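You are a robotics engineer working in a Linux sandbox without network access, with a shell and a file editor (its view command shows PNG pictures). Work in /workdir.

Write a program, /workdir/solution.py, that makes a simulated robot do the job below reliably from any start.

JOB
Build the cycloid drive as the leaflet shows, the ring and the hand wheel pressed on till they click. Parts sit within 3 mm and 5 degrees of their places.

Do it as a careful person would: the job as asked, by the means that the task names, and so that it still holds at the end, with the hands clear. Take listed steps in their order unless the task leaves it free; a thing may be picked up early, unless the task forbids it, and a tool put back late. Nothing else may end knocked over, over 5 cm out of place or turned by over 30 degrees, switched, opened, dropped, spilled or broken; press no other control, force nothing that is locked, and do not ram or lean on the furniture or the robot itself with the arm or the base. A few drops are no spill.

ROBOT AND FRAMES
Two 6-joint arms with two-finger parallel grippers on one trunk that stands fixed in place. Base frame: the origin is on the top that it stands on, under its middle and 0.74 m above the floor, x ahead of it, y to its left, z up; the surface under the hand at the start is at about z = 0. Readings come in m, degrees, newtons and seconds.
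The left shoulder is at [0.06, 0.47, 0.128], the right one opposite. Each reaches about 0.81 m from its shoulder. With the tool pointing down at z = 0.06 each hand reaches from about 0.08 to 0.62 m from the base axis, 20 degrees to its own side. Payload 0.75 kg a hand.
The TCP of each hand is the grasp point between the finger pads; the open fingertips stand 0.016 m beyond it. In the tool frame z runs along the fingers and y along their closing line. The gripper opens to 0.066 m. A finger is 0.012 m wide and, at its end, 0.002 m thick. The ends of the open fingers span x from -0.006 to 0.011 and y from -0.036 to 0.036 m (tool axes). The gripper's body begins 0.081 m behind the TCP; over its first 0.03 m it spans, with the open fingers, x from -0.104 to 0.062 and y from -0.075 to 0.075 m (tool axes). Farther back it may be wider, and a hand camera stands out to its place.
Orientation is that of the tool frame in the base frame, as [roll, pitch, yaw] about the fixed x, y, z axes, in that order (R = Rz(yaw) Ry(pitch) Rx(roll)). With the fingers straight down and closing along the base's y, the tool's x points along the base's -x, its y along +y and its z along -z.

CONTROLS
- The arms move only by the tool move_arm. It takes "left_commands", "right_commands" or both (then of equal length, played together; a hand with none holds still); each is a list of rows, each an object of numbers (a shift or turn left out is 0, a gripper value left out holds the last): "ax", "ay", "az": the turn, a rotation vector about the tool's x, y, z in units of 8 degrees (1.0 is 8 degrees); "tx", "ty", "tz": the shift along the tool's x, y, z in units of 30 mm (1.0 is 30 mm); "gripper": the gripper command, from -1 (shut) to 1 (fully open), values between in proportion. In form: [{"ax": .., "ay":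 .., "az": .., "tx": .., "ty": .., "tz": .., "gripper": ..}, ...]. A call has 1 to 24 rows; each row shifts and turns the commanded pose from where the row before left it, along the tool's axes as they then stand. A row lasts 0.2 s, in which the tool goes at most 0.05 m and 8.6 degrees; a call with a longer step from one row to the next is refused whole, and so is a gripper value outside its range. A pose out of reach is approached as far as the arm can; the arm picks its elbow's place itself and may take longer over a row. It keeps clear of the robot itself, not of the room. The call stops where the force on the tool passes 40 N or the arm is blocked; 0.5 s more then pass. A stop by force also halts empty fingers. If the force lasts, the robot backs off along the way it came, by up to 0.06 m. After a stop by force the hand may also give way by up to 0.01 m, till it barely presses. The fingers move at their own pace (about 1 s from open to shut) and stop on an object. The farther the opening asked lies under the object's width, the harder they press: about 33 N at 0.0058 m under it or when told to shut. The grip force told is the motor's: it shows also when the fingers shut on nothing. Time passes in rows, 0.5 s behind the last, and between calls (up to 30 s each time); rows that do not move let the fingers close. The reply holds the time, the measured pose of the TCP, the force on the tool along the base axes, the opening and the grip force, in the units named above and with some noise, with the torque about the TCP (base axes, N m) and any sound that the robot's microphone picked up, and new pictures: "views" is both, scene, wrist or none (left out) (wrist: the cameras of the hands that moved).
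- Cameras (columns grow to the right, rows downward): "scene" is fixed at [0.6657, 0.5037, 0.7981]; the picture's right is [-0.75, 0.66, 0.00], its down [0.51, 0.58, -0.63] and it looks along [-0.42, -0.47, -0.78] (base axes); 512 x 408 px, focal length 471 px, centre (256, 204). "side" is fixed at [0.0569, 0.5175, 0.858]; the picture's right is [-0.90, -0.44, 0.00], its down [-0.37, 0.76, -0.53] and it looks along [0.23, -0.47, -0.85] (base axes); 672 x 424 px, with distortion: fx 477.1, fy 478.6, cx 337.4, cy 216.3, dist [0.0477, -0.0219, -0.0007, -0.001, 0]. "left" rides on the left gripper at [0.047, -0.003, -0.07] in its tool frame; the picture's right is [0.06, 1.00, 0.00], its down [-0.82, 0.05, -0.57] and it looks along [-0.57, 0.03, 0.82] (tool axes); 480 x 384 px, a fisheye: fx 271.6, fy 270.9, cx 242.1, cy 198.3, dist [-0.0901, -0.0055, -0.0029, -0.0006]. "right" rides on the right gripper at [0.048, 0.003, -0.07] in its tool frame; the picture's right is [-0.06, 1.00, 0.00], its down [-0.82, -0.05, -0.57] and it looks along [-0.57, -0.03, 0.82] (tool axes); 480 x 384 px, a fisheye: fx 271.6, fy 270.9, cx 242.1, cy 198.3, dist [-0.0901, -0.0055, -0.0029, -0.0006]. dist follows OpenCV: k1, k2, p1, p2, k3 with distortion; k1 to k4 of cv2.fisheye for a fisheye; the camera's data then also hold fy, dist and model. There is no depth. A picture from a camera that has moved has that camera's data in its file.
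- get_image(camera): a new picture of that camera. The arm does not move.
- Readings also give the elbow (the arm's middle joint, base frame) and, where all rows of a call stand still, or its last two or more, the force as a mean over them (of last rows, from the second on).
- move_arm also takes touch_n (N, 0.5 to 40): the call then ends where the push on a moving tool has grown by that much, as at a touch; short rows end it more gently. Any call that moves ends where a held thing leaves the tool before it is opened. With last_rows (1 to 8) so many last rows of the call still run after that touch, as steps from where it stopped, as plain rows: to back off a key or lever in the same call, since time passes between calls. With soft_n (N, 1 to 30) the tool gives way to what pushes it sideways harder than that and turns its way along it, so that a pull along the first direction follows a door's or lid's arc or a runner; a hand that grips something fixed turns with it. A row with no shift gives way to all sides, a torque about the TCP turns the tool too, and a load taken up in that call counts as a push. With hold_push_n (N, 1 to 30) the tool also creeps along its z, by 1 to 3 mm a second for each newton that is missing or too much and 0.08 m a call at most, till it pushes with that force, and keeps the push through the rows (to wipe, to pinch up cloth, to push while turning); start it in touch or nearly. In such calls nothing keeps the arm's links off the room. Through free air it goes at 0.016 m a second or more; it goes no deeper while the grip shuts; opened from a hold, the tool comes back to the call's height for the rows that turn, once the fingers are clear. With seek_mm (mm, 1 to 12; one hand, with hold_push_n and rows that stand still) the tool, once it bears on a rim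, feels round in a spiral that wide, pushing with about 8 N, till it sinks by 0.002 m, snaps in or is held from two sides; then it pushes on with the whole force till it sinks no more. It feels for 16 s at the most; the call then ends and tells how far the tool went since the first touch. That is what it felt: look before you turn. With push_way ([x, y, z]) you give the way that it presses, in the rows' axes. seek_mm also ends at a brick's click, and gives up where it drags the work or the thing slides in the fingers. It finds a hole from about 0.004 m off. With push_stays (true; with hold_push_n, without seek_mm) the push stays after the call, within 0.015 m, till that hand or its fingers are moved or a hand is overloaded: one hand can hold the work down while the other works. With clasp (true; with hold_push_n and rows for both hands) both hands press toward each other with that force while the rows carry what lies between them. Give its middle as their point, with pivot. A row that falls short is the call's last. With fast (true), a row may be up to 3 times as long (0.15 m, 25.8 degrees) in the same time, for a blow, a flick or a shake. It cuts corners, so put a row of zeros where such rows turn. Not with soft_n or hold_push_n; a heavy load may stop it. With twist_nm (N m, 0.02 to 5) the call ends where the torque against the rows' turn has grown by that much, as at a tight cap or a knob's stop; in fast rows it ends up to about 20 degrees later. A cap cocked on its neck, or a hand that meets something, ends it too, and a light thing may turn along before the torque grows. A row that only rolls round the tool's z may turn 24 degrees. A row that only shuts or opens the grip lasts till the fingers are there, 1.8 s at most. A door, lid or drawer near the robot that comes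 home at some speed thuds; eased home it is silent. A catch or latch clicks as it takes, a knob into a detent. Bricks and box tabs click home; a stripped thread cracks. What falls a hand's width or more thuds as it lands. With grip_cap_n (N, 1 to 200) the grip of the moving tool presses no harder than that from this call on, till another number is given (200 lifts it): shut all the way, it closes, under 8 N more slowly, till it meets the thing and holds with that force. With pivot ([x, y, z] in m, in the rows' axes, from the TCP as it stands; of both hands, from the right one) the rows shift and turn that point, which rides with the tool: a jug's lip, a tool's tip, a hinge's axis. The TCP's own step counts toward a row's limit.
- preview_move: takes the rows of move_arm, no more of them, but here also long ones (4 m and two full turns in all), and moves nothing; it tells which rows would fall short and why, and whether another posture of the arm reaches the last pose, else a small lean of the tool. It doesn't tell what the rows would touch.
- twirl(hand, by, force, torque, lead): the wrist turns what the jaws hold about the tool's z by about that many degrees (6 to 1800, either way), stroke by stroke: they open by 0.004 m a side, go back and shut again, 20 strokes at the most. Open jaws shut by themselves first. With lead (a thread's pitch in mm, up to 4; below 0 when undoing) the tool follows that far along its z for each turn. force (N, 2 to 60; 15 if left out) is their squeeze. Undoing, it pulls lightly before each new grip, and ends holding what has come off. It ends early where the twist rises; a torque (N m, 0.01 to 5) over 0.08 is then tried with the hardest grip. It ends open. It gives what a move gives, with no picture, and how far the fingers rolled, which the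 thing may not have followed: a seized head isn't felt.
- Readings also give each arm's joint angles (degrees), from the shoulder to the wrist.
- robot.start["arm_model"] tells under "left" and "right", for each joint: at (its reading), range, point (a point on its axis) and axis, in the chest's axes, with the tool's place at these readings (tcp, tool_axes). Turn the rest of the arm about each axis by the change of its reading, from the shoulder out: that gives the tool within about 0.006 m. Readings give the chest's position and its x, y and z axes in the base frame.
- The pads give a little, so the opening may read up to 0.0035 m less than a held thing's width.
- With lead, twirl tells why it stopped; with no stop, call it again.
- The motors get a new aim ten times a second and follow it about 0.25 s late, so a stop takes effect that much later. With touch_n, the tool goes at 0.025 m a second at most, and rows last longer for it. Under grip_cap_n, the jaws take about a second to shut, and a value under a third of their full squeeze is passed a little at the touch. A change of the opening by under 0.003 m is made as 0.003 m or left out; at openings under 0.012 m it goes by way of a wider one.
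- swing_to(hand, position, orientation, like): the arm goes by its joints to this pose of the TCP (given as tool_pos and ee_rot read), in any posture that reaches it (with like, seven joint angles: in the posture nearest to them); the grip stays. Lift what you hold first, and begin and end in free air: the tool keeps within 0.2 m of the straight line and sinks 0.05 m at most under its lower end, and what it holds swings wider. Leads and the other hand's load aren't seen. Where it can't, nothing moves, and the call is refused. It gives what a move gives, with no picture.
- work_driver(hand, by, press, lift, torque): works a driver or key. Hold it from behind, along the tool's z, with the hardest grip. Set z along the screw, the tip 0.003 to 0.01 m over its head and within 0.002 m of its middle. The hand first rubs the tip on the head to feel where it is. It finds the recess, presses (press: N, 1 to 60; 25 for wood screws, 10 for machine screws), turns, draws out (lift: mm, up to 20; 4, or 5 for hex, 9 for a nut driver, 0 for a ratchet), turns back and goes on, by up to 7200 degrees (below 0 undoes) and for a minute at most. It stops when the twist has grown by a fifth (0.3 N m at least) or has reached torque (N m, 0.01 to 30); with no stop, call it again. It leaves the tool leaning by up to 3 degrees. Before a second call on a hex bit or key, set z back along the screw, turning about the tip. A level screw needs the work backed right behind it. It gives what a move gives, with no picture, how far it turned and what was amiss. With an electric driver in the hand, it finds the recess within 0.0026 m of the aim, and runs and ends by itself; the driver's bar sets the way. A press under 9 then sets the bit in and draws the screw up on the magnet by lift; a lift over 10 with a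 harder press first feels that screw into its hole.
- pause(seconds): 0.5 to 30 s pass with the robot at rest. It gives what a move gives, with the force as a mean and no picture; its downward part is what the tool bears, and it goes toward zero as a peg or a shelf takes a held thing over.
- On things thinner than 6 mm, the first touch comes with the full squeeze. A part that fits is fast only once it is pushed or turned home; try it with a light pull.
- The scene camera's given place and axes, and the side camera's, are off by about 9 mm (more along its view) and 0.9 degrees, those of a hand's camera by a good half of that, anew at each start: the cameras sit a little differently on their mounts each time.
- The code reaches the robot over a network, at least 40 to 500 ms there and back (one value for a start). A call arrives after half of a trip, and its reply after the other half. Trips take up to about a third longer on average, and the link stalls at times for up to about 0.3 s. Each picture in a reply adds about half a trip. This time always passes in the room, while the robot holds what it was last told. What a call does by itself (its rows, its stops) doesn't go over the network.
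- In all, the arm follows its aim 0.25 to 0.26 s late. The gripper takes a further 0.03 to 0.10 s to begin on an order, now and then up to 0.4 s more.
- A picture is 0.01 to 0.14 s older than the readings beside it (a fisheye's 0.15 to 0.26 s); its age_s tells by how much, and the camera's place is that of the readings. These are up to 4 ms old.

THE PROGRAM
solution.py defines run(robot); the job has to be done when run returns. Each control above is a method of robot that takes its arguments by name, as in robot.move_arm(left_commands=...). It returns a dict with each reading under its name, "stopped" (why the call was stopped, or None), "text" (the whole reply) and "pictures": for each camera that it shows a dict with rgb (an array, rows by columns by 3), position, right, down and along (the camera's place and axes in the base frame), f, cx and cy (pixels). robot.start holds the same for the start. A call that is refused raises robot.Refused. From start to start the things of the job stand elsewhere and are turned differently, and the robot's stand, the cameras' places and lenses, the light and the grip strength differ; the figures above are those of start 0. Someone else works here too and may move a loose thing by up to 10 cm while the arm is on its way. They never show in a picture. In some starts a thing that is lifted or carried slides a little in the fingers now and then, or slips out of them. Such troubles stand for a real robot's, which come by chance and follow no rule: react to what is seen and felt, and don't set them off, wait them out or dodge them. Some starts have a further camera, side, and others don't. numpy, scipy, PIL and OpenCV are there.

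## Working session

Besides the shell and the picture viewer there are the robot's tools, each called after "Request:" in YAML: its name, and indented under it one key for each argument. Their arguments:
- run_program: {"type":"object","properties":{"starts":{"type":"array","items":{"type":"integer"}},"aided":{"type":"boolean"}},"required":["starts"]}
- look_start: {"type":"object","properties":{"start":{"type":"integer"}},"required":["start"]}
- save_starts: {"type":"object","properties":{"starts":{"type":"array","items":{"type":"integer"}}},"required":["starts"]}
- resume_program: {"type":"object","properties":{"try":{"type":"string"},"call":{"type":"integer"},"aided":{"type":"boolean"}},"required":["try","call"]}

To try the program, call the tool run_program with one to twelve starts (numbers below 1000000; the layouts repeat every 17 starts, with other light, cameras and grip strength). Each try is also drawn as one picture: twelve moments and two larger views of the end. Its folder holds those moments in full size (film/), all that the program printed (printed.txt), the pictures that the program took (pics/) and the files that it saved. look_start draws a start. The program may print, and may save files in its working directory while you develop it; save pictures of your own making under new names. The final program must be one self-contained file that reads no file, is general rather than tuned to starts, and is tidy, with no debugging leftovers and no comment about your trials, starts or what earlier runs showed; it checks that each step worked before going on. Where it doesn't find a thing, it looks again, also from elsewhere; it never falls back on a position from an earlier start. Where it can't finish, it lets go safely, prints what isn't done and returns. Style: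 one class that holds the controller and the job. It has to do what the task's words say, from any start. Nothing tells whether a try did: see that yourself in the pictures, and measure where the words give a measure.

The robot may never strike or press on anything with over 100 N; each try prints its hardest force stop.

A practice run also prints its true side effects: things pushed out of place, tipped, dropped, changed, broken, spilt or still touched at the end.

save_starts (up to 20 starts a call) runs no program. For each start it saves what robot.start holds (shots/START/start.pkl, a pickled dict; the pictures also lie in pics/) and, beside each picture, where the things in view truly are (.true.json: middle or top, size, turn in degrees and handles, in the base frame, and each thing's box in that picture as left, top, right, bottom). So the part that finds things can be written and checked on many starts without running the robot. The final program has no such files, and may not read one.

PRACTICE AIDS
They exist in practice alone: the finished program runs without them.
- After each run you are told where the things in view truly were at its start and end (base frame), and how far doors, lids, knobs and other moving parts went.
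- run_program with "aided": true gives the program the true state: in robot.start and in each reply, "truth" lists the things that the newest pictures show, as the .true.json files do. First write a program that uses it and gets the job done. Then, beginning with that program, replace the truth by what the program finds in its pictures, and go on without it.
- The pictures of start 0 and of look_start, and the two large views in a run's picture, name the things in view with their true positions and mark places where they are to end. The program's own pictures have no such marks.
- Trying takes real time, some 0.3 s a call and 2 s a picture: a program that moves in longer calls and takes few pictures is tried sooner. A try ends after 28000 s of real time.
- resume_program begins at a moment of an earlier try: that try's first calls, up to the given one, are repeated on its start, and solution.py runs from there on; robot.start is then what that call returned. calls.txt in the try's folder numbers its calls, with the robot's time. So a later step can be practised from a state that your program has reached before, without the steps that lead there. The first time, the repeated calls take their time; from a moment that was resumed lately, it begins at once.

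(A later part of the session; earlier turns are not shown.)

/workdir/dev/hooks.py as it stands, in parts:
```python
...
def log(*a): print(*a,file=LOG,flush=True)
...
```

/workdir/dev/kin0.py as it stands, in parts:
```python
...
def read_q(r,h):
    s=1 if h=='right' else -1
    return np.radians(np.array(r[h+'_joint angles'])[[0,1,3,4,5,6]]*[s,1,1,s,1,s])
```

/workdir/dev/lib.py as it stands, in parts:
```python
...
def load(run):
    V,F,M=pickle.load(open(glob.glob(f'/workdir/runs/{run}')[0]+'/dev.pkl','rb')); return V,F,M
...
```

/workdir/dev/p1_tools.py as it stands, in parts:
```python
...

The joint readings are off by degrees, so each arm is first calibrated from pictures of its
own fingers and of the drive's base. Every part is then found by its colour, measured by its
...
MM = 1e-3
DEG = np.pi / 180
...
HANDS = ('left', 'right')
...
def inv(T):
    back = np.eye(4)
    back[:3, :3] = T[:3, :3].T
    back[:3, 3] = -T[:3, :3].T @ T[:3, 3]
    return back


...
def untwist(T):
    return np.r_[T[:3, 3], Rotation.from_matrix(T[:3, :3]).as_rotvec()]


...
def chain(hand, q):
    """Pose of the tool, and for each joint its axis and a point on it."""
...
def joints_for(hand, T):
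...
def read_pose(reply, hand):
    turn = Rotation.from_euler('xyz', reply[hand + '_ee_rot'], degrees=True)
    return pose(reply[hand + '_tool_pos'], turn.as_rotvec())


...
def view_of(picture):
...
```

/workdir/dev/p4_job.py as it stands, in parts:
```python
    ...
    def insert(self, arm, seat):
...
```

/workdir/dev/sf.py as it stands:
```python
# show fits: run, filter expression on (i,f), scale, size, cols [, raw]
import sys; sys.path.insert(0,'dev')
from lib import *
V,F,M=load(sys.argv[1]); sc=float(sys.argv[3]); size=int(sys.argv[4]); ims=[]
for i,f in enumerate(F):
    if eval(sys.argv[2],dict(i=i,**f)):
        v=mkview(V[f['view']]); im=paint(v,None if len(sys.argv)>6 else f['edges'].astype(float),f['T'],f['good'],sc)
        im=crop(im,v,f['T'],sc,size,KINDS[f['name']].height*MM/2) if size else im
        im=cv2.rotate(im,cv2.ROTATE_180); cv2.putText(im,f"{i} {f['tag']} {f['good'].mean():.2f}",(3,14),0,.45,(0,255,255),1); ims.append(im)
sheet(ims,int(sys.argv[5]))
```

```bash
cd /workdir; cat > dev/lg.sh <<'E'
#!/bin/bash
# lg.sh run from_call to_call [grep -v pattern]
awk -v a=$2 -v b=$3 '/^\[/{n=substr($1,2)+0} n>=a&&n<=b' /workdir/runs/$1*/log.txt | grep -vE "${4:-^$}" | sed -E 's/  +/ /g; s/\[ /[/g; s/ yaw / y/g; s/ tilt / t/g; s/ [0-9]+s\]/]/' | cut -c1-${5:-170}
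E
chmod +x dev/lg.sh; dev/lg.sh 010_start6 176 300
```

```text
[177] settle False 4 [0.53 -0.87 0.23] [-0.21 0.11 -0.13]
[178] fit#56 acc roller v57 0.64/47 d [-0.03 0.1 -0.06 0. -0.03 0.09] [59.8 101. -0.1] y47.9 t0.0 TRUE [63. 100. 0.] y73.0 t0
[180] fit#57 held roller v58 0.60/53 d [0.28 -0.05 -0.2 -0.05 -0.71 -0. ] [60.5 100.6 -0.1] y47.9 t0.7 TRUE [64. 99. 0.] y73.0 t0
[182] fit#58 held roller v59 0.40/53 d [-0.03 0.01 -0.2 0.02 0.52 0. ] [59.6 100.7 45.7] y47.6 t0.3 TRUE [63. 99. 46.] y73.0 t0
[182] gap 0.0146 33.3
[185] fit#59 held roller v60 0.89/55 d [-0.6 0.03 -0.62 0.15 -1.24 0. ] [280.1 6. 50.4] y-171.0 t1.9 TRUE [283. 5. 48.] y-148.0 t0
[185] fit#60 acc base v60 0.87/168 d [0.52 -0.29 -0.15 -0.04 0.04 0.02] [238.6 18.3 -0.2] y-170.8 t0.1 TRUE [242. 17. 0.] y-170.0 t0
[187] settle True 2 [-0.42 -0.21 0.9 ] [0.11 0.03 -0.11]
[188] fit#61 held roller v61 0.89/54 d [0.12 0.02 -0.29 0.08 -0.03 -0. ] [281.3 5.1 45.6] y-170.9 t0.1 TRUE [284. 5. 43.] y-148.0 t2
[188] fit#62 acc base v61 0.89/158 d [-0.11 0.21 -0.31 0.04 0.14 -0.03] [238.8 18.1 -0.3] y-170.8 t0.1 TRUE [242. 17. 0.] y-170.0 t0
[192] settle True 4 [0.16 -0.14 1.09] [-0.04 0.33 -0.03]
[193] fit#63 held roller v62 0.92/53 d [0.13 0. -0.27 0.01 0.11 -0. ] [281.8 5.2 39.5] y-170.8 t0.2 TRUE [284. 5. 37.] y-148.0 t1
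[193] fit#64 acc base v62 0.88/154 d [-0.14 -0.01 -0.1 0.1 0.11 0.01] [238.9 18.2 -0.1] y-170.8 t0.2 TRUE [242. 17. 0.] y-170.0 t0
[194] settle True 1 [0.17 0.05 0.62] [0.03 0.21 -0.06]
[195] lower aim 33.6 [-0.4 -0.2 25.2] y0.3 t0.1 z 35.2 [0.4, 0.4, -0.1]
[196] lower aim 32.0 [-0.7 -0.2 21.2] y0.0 t0.4 z 31.2 [1.2, -3.8, -0.2]
[197] lower aim 25.2 [-0.3 -0. 16.9] y0.1 t0.4 z 26.9 [1.8, 0.0, -0.7]
[198] lower aim 20.9 [-0.7 0.5 13.3] y0.1 t0.5 z 23.3 [-1.7, 4.0, -1.0]
[199] lower aim 17.3 [-1. 0.3 8. ] y-0.0 t0.1 z 18.0 [-1.8, 2.9, -1.3]
[200] lower aim 12.0 [-0.9 0.3 1.7] y-0.1 t0.3 z 11.7 [-0.3, -1.0, 1.0]
[201] lower aim 8.0 [-1.1 0.5 1.6] y0.0 t0.4 z 11.6 [-0.8, 2.1, 10.7]
[202] fit#65 held roller v63 0.58/52 d [0.08 -0.07 -0.02 -0.27 -0.37 -0. ] [283.1 5.2 11.6] y-170.8 t0.6 TRUE [285. 5. 10.] y-148.0 t0
[202] fit#66 acc base v63 0.81/144 d [-0.36 0.11 -0.1 -0.07 0.01 0.03] [239.2 18.2 -0.1] y-170.8 t0.1 TRUE [242. 17. 0.] y-170.0 t0
[206] fit#67 acc base v64 0.83/284 d [0.07 -0.22 -0.13 -0.08 0.15 -0.05] [239. 18.4 -0.1] y-170.8 t0.2 TRUE [242. 17. 0.] y-170.0 t0
[206] DONE roller TRUE [285. 5. 10.] y-148.0 t0
[206] CHECKPOINT
[206] PLAN roller right 0.8 [396.6 -51. 0. ] y-0.0 t0.0 lean 0 seat 3
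[211] fit#68 acc roller v65 1.00/47 d [-0.52 0.06 0.82 -0.01 -0.03 0. ] [396.1 -52.1 0.8] y165.0 t0.0 TRUE [400. -51. 0.] y-110.0 t0
[214] settle True 3 [0.37 -0.19 1.4 ] [-0.38 -0.22 0.24]
[215] fit#69 acc roller v66 0.98/47 d [0.12 -0.09 0.15 -0.01 -0.01 -10.71] [395.8 -52.1 0.2] y154.3 t0.0 TRUE [400. -51. 0.] y-110.0 t0
[223] settle False 7 [0.96 0.42 -0.42] [0.43 0.19 0.04]
[227] settle False 4 [0.87 2.58 2.14] [0.73 0.11 -0.08]
[228] fit#70 acc roller v67 0.83/47 d [-0.25 0.29 0.25 0. -0.05 -2.09] [395.9 -52.5 0.3] y152.3 t0.1 TRUE [400. -51. 0.] y-110.0 t0
[230] fit#71 held roller v68 0.75/52 d [0.08 -0.2 0.04 -0.3 -1.05 -0. ] [395.8 -49.7 0.4] y152.3 t1.1 TRUE [400. -48. 0.] y-109.0 t0
[232] fit#72 held roller v69 0.71/52 d [-0.08 0.02 0.32 0.24 -0.26 -0. ] [395.5 -50.2 42.5] y152.3 t1.3 TRUE [400. -49. 42.] y-109.0 t0
[232] gap 0.0146 33.2
[234] fit#73 held roller v70 0.88/52 d [-0.19 -0.04 -0.01 0.1 0.37 0. ] [206.9 46.6 55.1] y-170.9 t1.2 TRUE [210. 47. 54.] y-72.0 t2
[234] fit#74 acc base v70 0.82/200 d [0.59 1.18 -0.15 0.16 -0.16 -0.22] [238.6 17.1 -0.2] y-171.0 t0.2 TRUE [242. 17. 0.] y-170.0 t0
[237] settle True 3 [0.52 0.47 -0.59] [-0.26 -0.43 0.06]
[238] fit#75 held roller v71 0.83/52 d [-0.01 0. 0.06 0.02 0.07 -0. ] [206.1 48.2 44.3] y-171.0 t0.6 TRUE [210. 48. 44.] y-72.0 t1
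[238] fit#76 acc base v71 0.83/191 d [0.14 0.05 0.01 0.14 -0.16 -0.05] [238.5 17.2 0. ] y-171.1 t0.2 TRUE [242. 17. 0.] y-170.0 t0
[245] settle False 7 [-0.39 0.32 0.96] [-0.26 -0.24 -0.09]
[246] fit#77 held roller v72 0.83/52 d [-0. -0.03 0.09 -0.18 -0.09 0. ] [204.9 48. 40.2] y-171.2 t0.2 TRUE [208. 48. 39.] y-72.0 t1
[246] fit#78 acc base v72 0.77/190 d [0.01 0.06 -0.11 0.08 -0.15 -0.04] [238.6 17.2 -0.1] y-171.1 t0.2 TRUE [242. 17. 0.] y-170.0 t0
[253] settle False 7 [-2.26 1.11 0.04] [0.09 0.07 0.04]
[254] lower aim 33.0 [-0. -0.9 25.1] y0.2 t0.5 z 35.1 [-0.7, 1.8, 0.8]
[255] lower aim 32.0 [-0.3 -0.8 25.3] y0.0 t0.4 z 35.3 [-0.7, 0.5, 1.7]
[255] STUCK at gate 0.036000000000000004
[258] fit#79 held roller v74 0.85/52 d [0. -0.02 -0.04 -0. -0.03 -0. ] [207.8 48.2 50.3] y-171.1 t0.3 TRUE [212. 48. 50.] y-72.0 t1
[258] fit#80 acc base v74 0.84/191 d [0.45 -0.33 -0.18 0.16 -0.04 0.04] [238.1 17.5 -0.2] y-171.1 t0.2 TRUE [242. 17. 0.] y-170.0 t0
[262] settle True 4 [-0.24 0.4 1. ] [-0.02 -0.35 -0.02]
[263] fit#81 held roller v75 0.88/52 d [-0.01 0. -0. 0.06 0. -0. ] [204.5 48.6 45.9] y-171.1 t0.3 TRUE [208. 48. 45.] y-72.0 t1
[263] fit#82 acc base v75 0.82/192 d [-0.26 0.1 -0.02 0. -0.03 0.04] [238.4 17.5 -0. ] y-171.0 t0.0 TRUE [242. 17. 0.] y-170.0 t0
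[267] settle True 4 [-0.21 0.08 -0.66] [0.14 -0.33 0.03]
[268] fit#83 held roller v76 0.90/52 d [0. -0.01 0.04 -0.08 -0. -0. ] [205. 48. 38.5] y-171.0 t0.4 TRUE [209. 47. 38.] y-72.0 t1
[268] fit#84 acc base v76 0.81/192 d [-0.08 -0.16 -0.18 0.13 -0.09 0.02] [238.3 17.7 -0.2] y-171.0 t0.2 TRUE [242. 17. 0.] y-170.0 t0
[268] settle True 0 [-0.16 -0.2 -0.3 ] [0.35 -0.35 0.02]
[269] lower aim 32.7 [-0.2 0.6 24.3] y0.0 t0.3 z 34.3 [0.8, -1.2, -0.2]
[270] lower aim 32.0 [-0.1 0.6 24.1] y0.0 t0.3 z 34.1 [-1.7, -3.7, -0.7]
[270] STUCK at gate 0.036000000000000004
[271] CHECKPOINT
```

```bash
cd /workdir; cat > dev/mv.py <<'E'
import sys; sys.path.insert(0,'dev')
from lib import *
np.set_printoptions(precision=2,suppress=True,linewidth=200,formatter={'float':lambda x:'%5.2f'%x})
V,F,M=load(sys.argv[1])
for n,h,q0,g,q1,lead,free,f,t in M:
    if int(sys.argv[2])<=n<=int(sys.argv[3]):
        way=np.sign(g-q0)*(abs(g-q0)>1e-5)
        print(n,h[0],'ask',np.clip((g-q0)/DEG,-9,9),'err',(q1-g)/DEG,'bias',lead[:5,0]/DEG,'band',lead[:5,1]/DEG)
E
python dev/mv.py 010_start6 233 270; python - <<'E'
import sys; sys.path.insert(0,'/workdir/dev')
from lib import *
for run in('010_start1','010_start6'):
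  V,F,M=load(run)
  for h in HANDS:
    D=np.array([np.r_[(g-q0),(q1-g)]/DEG for n,hh,q0,g,q1,lead,free,f,t in M if hh==h and n>60])
    if len(D)<20: continue
    print(run,h,len(D))
    for j in range(6):
        a=D[:,j]; e=D[:,6+j]*np.where(abs(a)>1e-3,np.sign(a),1)
        print('  j',j,' | '.join('%3d %5.2f±%.2f'%(m.sum(),e[m].mean(),e[m].std()) if m.sum() else ' '*14 for lo,hi in((-1,1e-3),(1e-3,.1),(.1,.25),(.25,.6),(.6,2),(2,8),(8,400)) for m in [(abs(a)>lo)&(abs(a)<=hi)]))
E
```

```text
233 r ask [ 9.00 -0.79  0.02 -1.11  0.05 -9.00] err [ 0.11 -0.85  0.59 -0.67  0.05  0.29] bias [ 0.15 -0.59 -0.08  0.02 -0.11] band [ 0.21  1.20  0.34  0.14  0.07]
235 r ask [-0.34  1.14 -0.10  1.22 -0.46 -0.39] err [ 0.10  0.44 -0.07  0.11 -0.24 -0.00] bias [ 0.15  0.04 -0.52  0.55 -0.15] band [ 0.21  1.33  0.26  0.14  0.08]
236 r ask [ 0.00 -0.44  0.00 -0.35  0.33  0.15] err [ 0.04  0.39 -0.12  0.01 -0.31 -0.03] bias [ 0.06 -0.20 -0.48  0.49 -0.02] band [ 0.22  1.29  0.24  0.12  0.07]
237 r ask [ 0.00 -0.39  0.00 -0.10  0.46  0.09] err [ 0.02  0.30 -0.23 -0.16  0.03 -0.01] bias [ 0.06 -0.38 -0.48  0.48  0.11] band [ 0.22  1.41  0.24  0.13  0.12]
239 r ask [ 0.00  0.04  0.95  0.13 -1.03  0.10] err [ 0.06  0.34 -0.07 -0.10 -0.14  0.20] bias [ 0.06 -0.49 -0.48  0.54  0.10] band [ 0.22  1.47  0.24  0.12  0.12]
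240 r ask [-0.27 -0.34  0.07  0.60  0.13 -0.51] err [ 0.06 -0.29 -0.03  0.11  0.02  0.10] bias [ 0.06 -0.65 -0.44  0.58  0.16] band [ 0.22  1.39  0.25  0.13  0.10]
241 r ask [ 0.00  0.29  0.00 -0.26  0.03 -0.01] err [ 0.00  0.04 -0.13 -0.10  0.13 -0.09] bias [ 0.02 -0.53 -0.43  0.54  0.15] band [ 0.23  1.34  0.26  0.12  0.10]
242 r ask [ 0.00  0.00  0.00  0.10  0.02  0.09] err [ 0.03 -0.06  0.08 -0.16 -0.12 -0.04] bias [ 0.02 -0.54 -0.43  0.58  0.11] band [ 0.23  1.33  0.26  0.11  0.09]
243 r ask [ 0.00  0.00  0.00  0.08  0.05  0.09] err [ 0.01  0.00 -0.06 -0.08  0.01 -0.08] bias [ 0.02 -0.54 -0.43  0.63  0.15] band [ 0.23  1.33  0.26  0.12  0.10]
244 r ask [ 0.00  0.00  0.00  0.04  0.07  0.10] err [ 0.04 -0.01 -0.04  0.02 -0.06  0.32] bias [ 0.02 -0.54 -0.43  0.65  0.14] band [ 0.23  1.33  0.26  0.13  0.10]
245 r ask [ 0.00  0.03  0.00 -0.11  0.10 -0.26] err [ 0.03  0.18 -0.32  0.06  0.27  0.10] bias [ 0.02 -0.54 -0.43  0.64  0.16] band [ 0.23  1.33  0.26  0.13  0.10]
247 r ask [ 0.00 -0.06  0.36 -0.17 -0.40 -0.04] err [ 0.02 -0.39  0.13 -0.02 -0.12 -0.09] bias [ 0.02 -0.62 -0.43  0.63  0.08] band [ 0.23  1.30  0.26  0.13  0.09]
248 r ask [ 0.00  0.39  0.00 -0.04 -0.05  0.13] err [ 0.01 -0.26  0.00  0.07  0.13 -0.12] bias [ 0.02 -0.46 -0.50  0.63  0.13] band [ 0.23  1.20  0.24  0.13  0.07]
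249 r ask [ 0.00  0.26  0.00 -0.09 -0.14  0.14] err [-0.03 -0.04 -0.38  0.13  0.15 -0.18] bias [ 0.02 -0.36 -0.50  0.61  0.08] band [ 0.23  1.25  0.24  0.13  0.08]
250 r ask [ 0.00  0.04  0.24 -0.06  0.02  0.14] err [ 0.02  0.41 -0.24  0.01  0.04  0.11] bias [ 0.02 -0.35 -0.50  0.57  0.04] band [ 0.23  1.25  0.24  0.14  0.09]
251 r ask [ 0.00 -0.41  0.24 -0.06 -0.04 -0.08] err [ 0.07  0.31  0.28 -0.09 -0.42  0.10] bias [ 0.02 -0.48 -0.38  0.57  0.02] band [ 0.23  1.21  0.26  0.14  0.09]
252 r ask [ 0.00 -0.31 -0.28 -0.07  0.42 -0.00] err [ 0.16  0.16 -0.58 -0.24  0.33  0.11] bias [ 0.02 -0.61 -0.49  0.60  0.16] band [ 0.23  1.28  0.24  0.14  0.06]
253 r ask [-0.39 -0.16  0.58  0.79 -0.33 -0.44] err [ 0.23  0.05 -0.10  0.09 -0.01  0.17] bias [ 0.02 -0.66 -0.23  0.68  0.04] band [ 0.23  1.31  0.17  0.13  0.06]
254 r ask [ 0.00  0.23  0.74 -0.64 -0.91  0.18] err [ 0.02  0.17 -0.71  0.02  0.63 -0.18] bias [-0.14 -0.68 -0.19  0.64  0.05] band [ 0.24  1.31  0.18  0.12  0.06]
255 r ask [ 0.00 -0.12  0.82 -0.08 -0.79  0.22] err [-0.07 -0.05 -0.55  0.19  0.50 -0.12] bias [-0.14 -0.68 -0.19  0.64  0.05] band [ 0.24  1.31  0.18  0.12  0.06]
257 r ask [-0.19 -0.78 -1.45  0.42  2.33 -0.29] err [-0.31  0.23 -0.47  0.18  0.25 -0.32] bias [-0.14 -0.68 -0.19  0.64  0.05] band [ 0.24  1.31  0.18  0.12  0.06]
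259 r ask [ 0.43  0.02  1.04 -0.34 -1.04  0.43] err [ 0.16 -0.03  0.34 -0.18 -0.13  0.21] bias [ 0.05 -0.82  0.06  0.54 -0.08] band [ 0.23  1.33  0.17  0.11  0.06]
260 r ask [ 0.00  0.03 -0.34 -0.21  0.13  0.01] err [ 0.01  0.00 -0.42 -0.13  0.46  0.05] bias [-0.03 -0.80 -0.10  0.63 -0.02] band [ 0.18  1.34  0.17  0.10  0.06]
261 r ask [ 0.00 -0.00  0.42  0.09 -0.46 -0.03] err [-0.02 -0.22  0.03 -0.01 -0.18 -0.00] bias [-0.03 -0.80  0.07  0.68 -0.20] band [ 0.18  1.34  0.17  0.09  0.06]
262 r ask [ 0.00  0.22  0.00  0.06  0.15 -0.03] err [ 0.03 -0.03 -0.17  0.03  0.13  0.04] bias [-0.03 -0.71  0.05  0.68 -0.14] band [ 0.18  1.29  0.17  0.09  0.06]
264 r ask [ 0.00  0.13  1.10 -0.24 -1.28  0.01] err [ 0.02  0.03 -0.11  0.23 -0.22  0.04] bias [-0.03 -0.70  0.05  0.67 -0.18] band [ 0.18  1.29  0.17  0.09  0.06]
265 r ask [-0.26 -0.03  0.11  0.35  0.22 -0.39] err [ 0.10 -0.10  0.39  0.05 -0.36  0.14] bias [-0.03 -0.72  0.11  0.58 -0.08] band [ 0.18  1.29  0.18  0.11  0.06]
266 r ask [ 0.00  0.00  0.00 -0.30 -0.08  0.01] err [ 0.06  0.03 -0.08 -0.07  0.13  0.05] bias [-0.09 -0.67 -0.05  0.56  0.05] band [ 0.19  1.27  0.17  0.10  0.10]
267 r ask [ 0.00  0.00  0.00 -0.07 -0.04  0.04] err [-0.02 -0.09  0.13  0.10 -0.14 -0.07] bias [-0.09 -0.67 -0.05  0.58  0.01] band [ 0.19  1.27  0.17  0.10  0.11]
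269 r ask [ 0.00  0.74 -0.19 -0.02 -0.12  0.03] err [-0.06 -0.25  0.14  0.02  0.04 -0.07] bias [-0.09 -0.67 -0.05  0.55  0.05] band [ 0.19  1.27  0.17  0.10  0.10]
270 r ask [ 0.00  0.28  0.00  0.11 -0.23 -0.01] err [ 0.01 -0.28  0.03 -0.12  0.19  0.02] bias [-0.09 -0.67 -0.05  0.55  0.05] band [ 0.19  1.27  0.17  0.10  0.10]
010_start1 left 144
  j 0 122  0.02±0.08 |                |   1  0.06±0.00 |   5 -0.06±0.16 |   3 -0.02±0.17 |                |  13  0.28±0.32
  j 1  43 -0.01±0.04 |  13 -0.00±0.09 |  16 -0.04±0.12 |  28 -0.14±0.28 |  21 -0.04±0.47 |  14  0.05±0.38 |   9  0.90±0.54
  j 2  65  0.04±0.15 |                |   9  0.17±0.25 |  26 -0.06±0.21 |  21 -0.04±0.30 |  12 -0.01±0.26 |  11  0.21±0.28
  j 3   2  0.01±0.09 |  83 -0.00±0.09 |  32  0.01±0.12 |  13  0.02±0.17 |  11  0.16±0.56 |   3  0.86±0.31 |               
  j 4                |  29 -0.00±0.14 |  25  0.01±0.17 |  32 -0.01±0.20 |  30 -0.10±0.27 |  14 -0.03±0.22 |  14  0.05±0.20
  j 5                |  64 -0.01±0.14 |  43 -0.05±0.14 |  14  0.09±0.23 |   8  0.08±0.20 |   2  0.08±0.15 |  13 -0.13±0.67
010_start1 right 248
  j 0 215 -0.01±0.07 |                |   2  0.10±0.09 |  13 -0.04±0.18 |   3 -0.40±0.07 |   3 -0.04±0.14 |  12  0.42±0.49
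  j 1  91 -0.01±0.04 |  29  0.01±0.09 |  20 -0.06±0.13 |  52 -0.10±0.19 |  21 -0.06±0.19 |  20  0.04±0.38 |  15  0.36±0.40
  j 2 120 -0.01±0.11 |   2  0.16±0.15 |  14  0.01±0.21 |  44 -0.02±0.24 |  30 -0.07±0.19 |  24  0.04±0.28 |  14  0.19±0.43
  j 3   4  0.06±0.11 | 120  0.02±0.10 |  66  0.01±0.13 |  36 -0.01±0.26 |  21  0.15±0.72 |   1  1.66±0.00 |               
  j 4                |  47  0.01±0.13 |  54  0.02±0.22 |  59 -0.00±0.19 |  41 -0.04±0.22 |  30 -0.01±0.23 |  17  0.19±0.24
  j 5                | 103  0.02±0.12 |  77 -0.01±0.17 |  40 -0.04±0.26 |   9 -0.06±0.22 |   3  0.09±0.08 |  16 -0.15±0.76
010_start6 left 93
  j 0  79  0.01±0.05 |                |   1 -0.18±0.00 |   3 -0.11±0.03 |   1  0.07±0.00 |                |   9  0.15±0.36
  j 1  22 -0.02±0.03 |  10 -0.08±0.04 |  16  0.00±0.21 |  22 -0.01±0.20 |   7 -0.12±0.08 |  11  0.05±0.23 |   5  0.66±0.44
  j 2  39  0.03±0.13 |   2 -0.06±0.01 |   3 -0.04±0.20 |  13  0.09±0.21 |  18 -0.12±0.28 |  10 -0.07±0.17 |   8  0.36±0.37
  j 3                |  46  0.04±0.11 |  25 -0.05±0.09 |  10 -0.00±0.24 |   8 -0.10±0.29 |   2  0.67±0.62 |   2 -0.05±0.43
  j 4                |  19  0.01±0.13 |  16 -0.02±0.21 |  12  0.02±0.26 |  26 -0.07±0.24 |  13 -0.08±0.19 |   7  0.19±0.39
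  j 5   2  0.03±0.01 |  45  0.01±0.10 |  21  0.02±0.15 |  11 -0.08±0.11 |   3 -0.06±0.18 |   2  0.08±0.11 |   9 -0.07±0.47
010_start6 right 47
  j 0  37  0.01±0.05 |                |   1  0.31±0.00 |   6 -0.09±0.13 |   1 -0.22±0.00 |                |   2  0.59±0.48
  j 1   8 -0.04±0.08 |  11  0.14±0.16 |   8  0.03±0.06 |  13 -0.14±0.24 |   5  0.10±0.46 |   1 -0.18±0.00 |   1  0.92±0.00
  j 2  19 -0.08±0.17 |   4  0.29±0.28 |   4  0.07±0.27 |   9  0.02±0.30 |   8 -0.06±0.41 |   2  0.08±0.42 |   1  0.57±0.00
  j 3                |  17 -0.02±0.10 |  12  0.01±0.14 |   9  0.06±0.09 |   9  0.27±0.47 |                |               
  j 4                |  13  0.10±0.21 |   8  0.02±0.25 |  13  0.03±0.22 |   9  0.01±0.39 |   3 -0.05±0.23 |   1 -0.10±0.00
  j 5                |  24 -0.00±0.08 |  10  0.01±0.19 |   9  0.00±0.19 |   1 -0.07±0.00 |                |   3 -0.54±0.37
```

```bash
cd /workdir; python - <<'E'
import sys; sys.path.insert(0,'/workdir/dev')
from lib import *
L=pickle.load(open('runs/007_start0/log.pkl','rb'))
print([type(x) for x in L[0]])
rows=[]
for l in L:
    r=[x for x in l if isinstance(x,dict)][0]
    if 'pictures' not in r or not r['pictures']: continue
    h=list(r['pictures'])[0]; s=1 if h=='right' else -1
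    q=np.radians(np.array(r[h+'_joint angles'])[[0,1,3,4,5,6]]*[s,1,1,s,1,s]); T=read_pose(r,h); Tq,ax,pv=chain(h,q); C=view_of(r['pictures'][h]).T
    rows.append(np.r_[s,(joints_for(h,T)-q)/DEG,(T[:3,3]-Tq[:3,3])*1e3,untwist(T@inv(Tq))[3:]/DEG,(r[h+'_elbow']-pv[2])*1e3,untwist(inv(T)@C)/np.repeat([MM,DEG],3),untwist(inv(Tq)@C)/np.repeat([MM,DEG],3)])
R=np.array(rows); R=R[R[:,0]==1][:,1:]
for n,a in zip(('ik-q','pos-fk','rot-fk','elbow','T->cam','fk->cam'),np.split(R,[6,9,12,15,21],axis=1)): print(n,a.mean(0),a.std(0))
p=r['pictures'][h]; print({k:v for k,v in p.items() if k!='rgb'}); print(r['text'])
o='left' if h=='right' else 'right'
X=np.array([np.r_[r[o+'_tool_pos'],r[o+'_ee_rot'],r[o+'_joint angles'],r[o+'_elbow']] for l in L[-20:] for r in l if isinstance(r,dict)]); X[:,[3,5]]%=360; print(X.std(0)*np.r_[[1e3]*3,[1]*10,[1e3]*3]); print(X[:4,:6]*[1e3,1e3,1e3,1,1,1])
E
dev/lg.sh 010_start1 380 640 "settle True|acc base|acc roller|CHECK" 150 | grep -A200 "PLAN cam" | sed -E 's/ d \[[^]]*\]//' | head -150
```

```text
[<class 'str'>, <class 'str'>, <class 'dict'>, <class 'tuple'>]
ik-q [-0.008 -0.006  0.01   0.006 -0.029  0.043] [0.038 0.041 0.059 0.052 0.063 0.051]
pos-fk [0.074 0.032 0.005] [0.254 0.202 0.269]
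rot-fk [ 0.027 -0.005 -0.051] [0.05  0.049 0.052]
elbow [ 0.053  0.053 -0.086] [0.325 0.323 0.309]
T->cam [ 47.531   2.245 -69.766 -26.879 -28.535  90.083] [0.29  0.192 0.188 0.047 0.043 0.03 ]
fk->cam [ 47.49    2.259 -69.738 -26.894 -28.572  90.13 ] [0.363 0.302 0.22  0.05  0.043 0.045]
{'position': array([0.272, 0.042, 0.141]), 'right': array([0.865, 0.501, 0.005]), 'down': array([ 0.354, -0.617,  0.703]), 'along': array([ 0.355, -0.607, -0.711]), 'f': 271.6, 'cx': 242.1, 'cy': 198.3, 'fy': 270.9, 'dist': array([-0.09 , -0.005, -0.003, -0.001]), 'model': 'fisheye', 'age_s': 0.256}
time_s: 230.6
left_tool_pos: [0.3018, -0.0085, 0.0811]
left_ee_rot: [179.2, 9.5, 116.5]
left_force: [-0.4, 0.3, 0.1]
left_mean force: [-0.31, 0.42, 0.23]
left_wrist_torque: [0.01, -0.03, -0.02]
left_finger_gap: 0.066
left_finger_force: 0.1
left_joint angles: [63.5, 32.5, 0.0, 71.1, -0.9, 66.9, 0.2]
left_elbow: [0.154, 0.2809, 0.349]
right_tool_pos: [0.2176, -0.3511, 0.2529]
right_ee_rot: [179.9, 0.3, -150.0]
right_force: [0.6, 0.2, -0.5]
right_mean force: [-0.2, 0.16, 0.34]
right_wrist_torque: [-0.01, -0.01, 0.01]
right_finger_gap: 0.066
right_finger_force: 0.1
right_joint angles: [37.0, -30.6, 0.0, 113.7, 0.0, 96.6, 7.0]
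right_elbow: [-0.021, -0.5312, 0.4171]
left joints allow a turn about the tool's z of: [170.0, -170.0]
chest position: [0.0001, 0.0002, 0.1282]
chest axes: [[1.0, 0.0, 0.0], [0.0, 1.0, 0.0], [0.0, 0.0, 1.0]]
[0.036 0.    0.062 0.    0.036 0.    0.    0.048 0.    0.    0.    0.    0.046 0.    0.    0.   ]
[[ 217.7 -351.1  252.7  179.9    0.2  210. ]
 [ 217.7 -351.1  252.7  179.9    0.2  210. ]
 [ 217.7 -351.1  252.7  179.9    0.2  210. ]
 [ 217.7 -351.1  252.8  179.9    0.3  210. ]]
```

```bash
cd /workdir; grep -nE "PLAN|DONE|STUCK|NO PLAN|Trace|Error|HEARD|gap" runs/010_start1/log.txt | cut -d: -f2- | sed -E 's/  +/ /g' | cut -c1-130; grep -E "^\[5[0-9] " runs/010_start1/log.txt | grep -v fit | sed -E 's/  +/ /g'| cut -c1-100 | tail -16
```

```text
[59 133s] PLAN roller left 0.0 [254.7 309.7 0. ] yaw 0.0 tilt 0.0 lean 0 seat 2
[74 185s] gap 0.0147 33.0
[103 230s] DONE roller TRUE [238. 1. 10.] yaw -59.0 tilt 0
[103 230s] PLAN roller left 0.1 [120.7 141.1 0. ] yaw 0.0 tilt 0.0 lean 0 seat 1
[117 252s] gap 0.015 33.1
[137 282s] STUCK at gate 0.036000000000000004
[170 332s] DONE roller TRUE [269. 25. 10.] yaw -120.0 tilt 0
[170 332s] PLAN roller right 0.5 [ 110.4 -189.7 0. ] yaw -0.0 tilt 0.0 lean 0 seat 1
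[173 344s] PLAN roller left 1.0 [-28.4 326.3 0. ] yaw -0.0 tilt 0.0 lean 0 seat 1
[177 360s] PLAN roller left 0.8 [346.6 108.5 0. ] yaw 0.0 tilt 0.0 lean 0 seat 1
[193 386s] gap 0.0147 33.3
[221 436s] DONE roller TRUE [237. -37. 10.] yaw -155.0 tilt 0
[221 436s] PLAN roller left 2.6 [ 37.4 301.6 -0.7] yaw 60.0 tilt 0.1 lean 0 seat 0
[224 444s] PLAN roller left 0.5 [-27.6 324.3 -0.4] yaw 165.0 tilt 0.0 lean 0 seat 0
[227 453s] PLAN roller left 2.6 [ 37.3 303.1 0. ] yaw -0.0 tilt 0.0 lean 0 seat 0
[245 484s] gap 0.0147 33.3
[273 530s] DONE roller TRUE [306. 16. 10.] yaw 51.0 tilt 0
[273 530s] PLAN roller left 0.9 [ 37.6 301.2 -1.4] yaw -15.0 tilt 0.0 lean 7 seat 2
[275 535s] PLAN roller right 3.1 [ 82.2 -120.2 0. ] yaw 0.0 tilt 0.0 lean 0 seat 0
[294 573s] gap 0.0147 32.8
[322 620s] DONE roller TRUE [268. -62. 10.] yaw 124.0 tilt 0
[322 620s] PLAN roller right 0.0 [ 83.1 -118.5 -0.3] yaw 120.0 tilt 0.0 lean 0 seat 0
[324 625s] PLAN roller right 0.0 [ 111. -190.1 -0.4] yaw -90.0 tilt 0.1 lean 0 seat 0
[339 647s] gap 0.015 32.8
[357 677s] DONE roller TRUE [306. -54. 10.] yaw 148.0 tilt 0
[357 677s] NO PLAN roller
[357 677s] PLAN cam right 0.5 [ 360.2 -242.3 0. ] yaw 155.7 tilt 0.0 lean 0 seat 0
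[373 703s] gap 0.0108 33.3
[397 742s] STUCK at gate 0.03
[424 782s] DONE cam TRUE [280. -15. 10.] yaw 51.0 tilt 0
[424 782s] PLAN bearing right 0.8 [114.2 62.6 0. ] yaw -0.0 tilt 0.0 lean 0 seat 0
[437 804s] gap 0.0306 32.9
[478 868s] DONE bearing TRUE [280. -15. 10.] yaw 123.0 tilt 0
[478 868s] PLAN disc right 0.3 [ 225.8 -196.5 9. ] yaw 13.1 tilt 0.0 lean 0 seat 0
[493 893s] gap 0.0438 31.8
[515 929s] STUCK at gate 0.028
[545 974s] DONE disc TRUE [279. -15. 10.] yaw -11.0 tilt 0
[545 974s] PLAN flange right 0.0 [ -54.7 -299. 0. ] yaw 45.7 tilt 0.0 lean 0 seat 0
[568 1012s] gap 0.0246 33.5
[595 1056s] STUCK at gate 0.044
[629 1106s] DONE flange TRUE [282. -23. 11.] yaw 51.0 tilt 0
[59 133s] leaflet [396. -80. 0.] yaw 1.5 tilt 0.0 base [278.3 -18.9 0. ] yaw 51.3 tilt 0.0
[59 133s] roller [ 82.2 -120.2 0. ] yaw 0.0 tilt 0.0 0.91
[59 133s] roller [120.7 141.1 0. ] yaw 0.0 tilt 0.0 0.92
[59 133s] roller [346.6 108.5 0. ] yaw 0.0 tilt 0.0 0.90
[59 133s] roller [ 110.4 -189.7 0. ] yaw -0.0 tilt 0.0 0.89
[59 133s] roller [254.7 309.7 0. ] yaw 0.0 tilt 0.0 0.92
[59 133s] roller [ 37.3 303.1 0. ] yaw -0.0 tilt 0.0 0.79
[59 133s] roller [-28.4 326.3 0. ] yaw -0.0 tilt 0.0 0.56
[59 133s] cam [ 360.2 -242.3 0. ] yaw 155.7 tilt 0.0 0.94
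[59 133s] bearing [114.2 62.6 0. ] yaw -0.0 tilt 0.0 1.00
[59 133s] disc [ 225.8 -196.5 9. ] yaw 13.1 tilt 0.0 0.89
[59 133s] flange [ -54.7 -299. 0. ] yaw 45.7 tilt 0.0 0.95
[59 133s] ring [231.9 193.3 9. ] yaw 17.9 tilt 0.0 0.93
[59 133s] wheel [146.6 -14.9 0. ] yaw 5.7 tilt 0.0 1.00
[59 133s] CHECKPOINT
[59 133s] PLAN roller left 0.0 [254.7 309.7 0. ] yaw 0.0 tilt 0.0 lean 0 seat 2
```

```bash
cd /workdir; python dev/sf.py 010_start1 "tag=='held' and name!='roller' and i%2==0" 1.6 320 6
```

```text
(no output)
```

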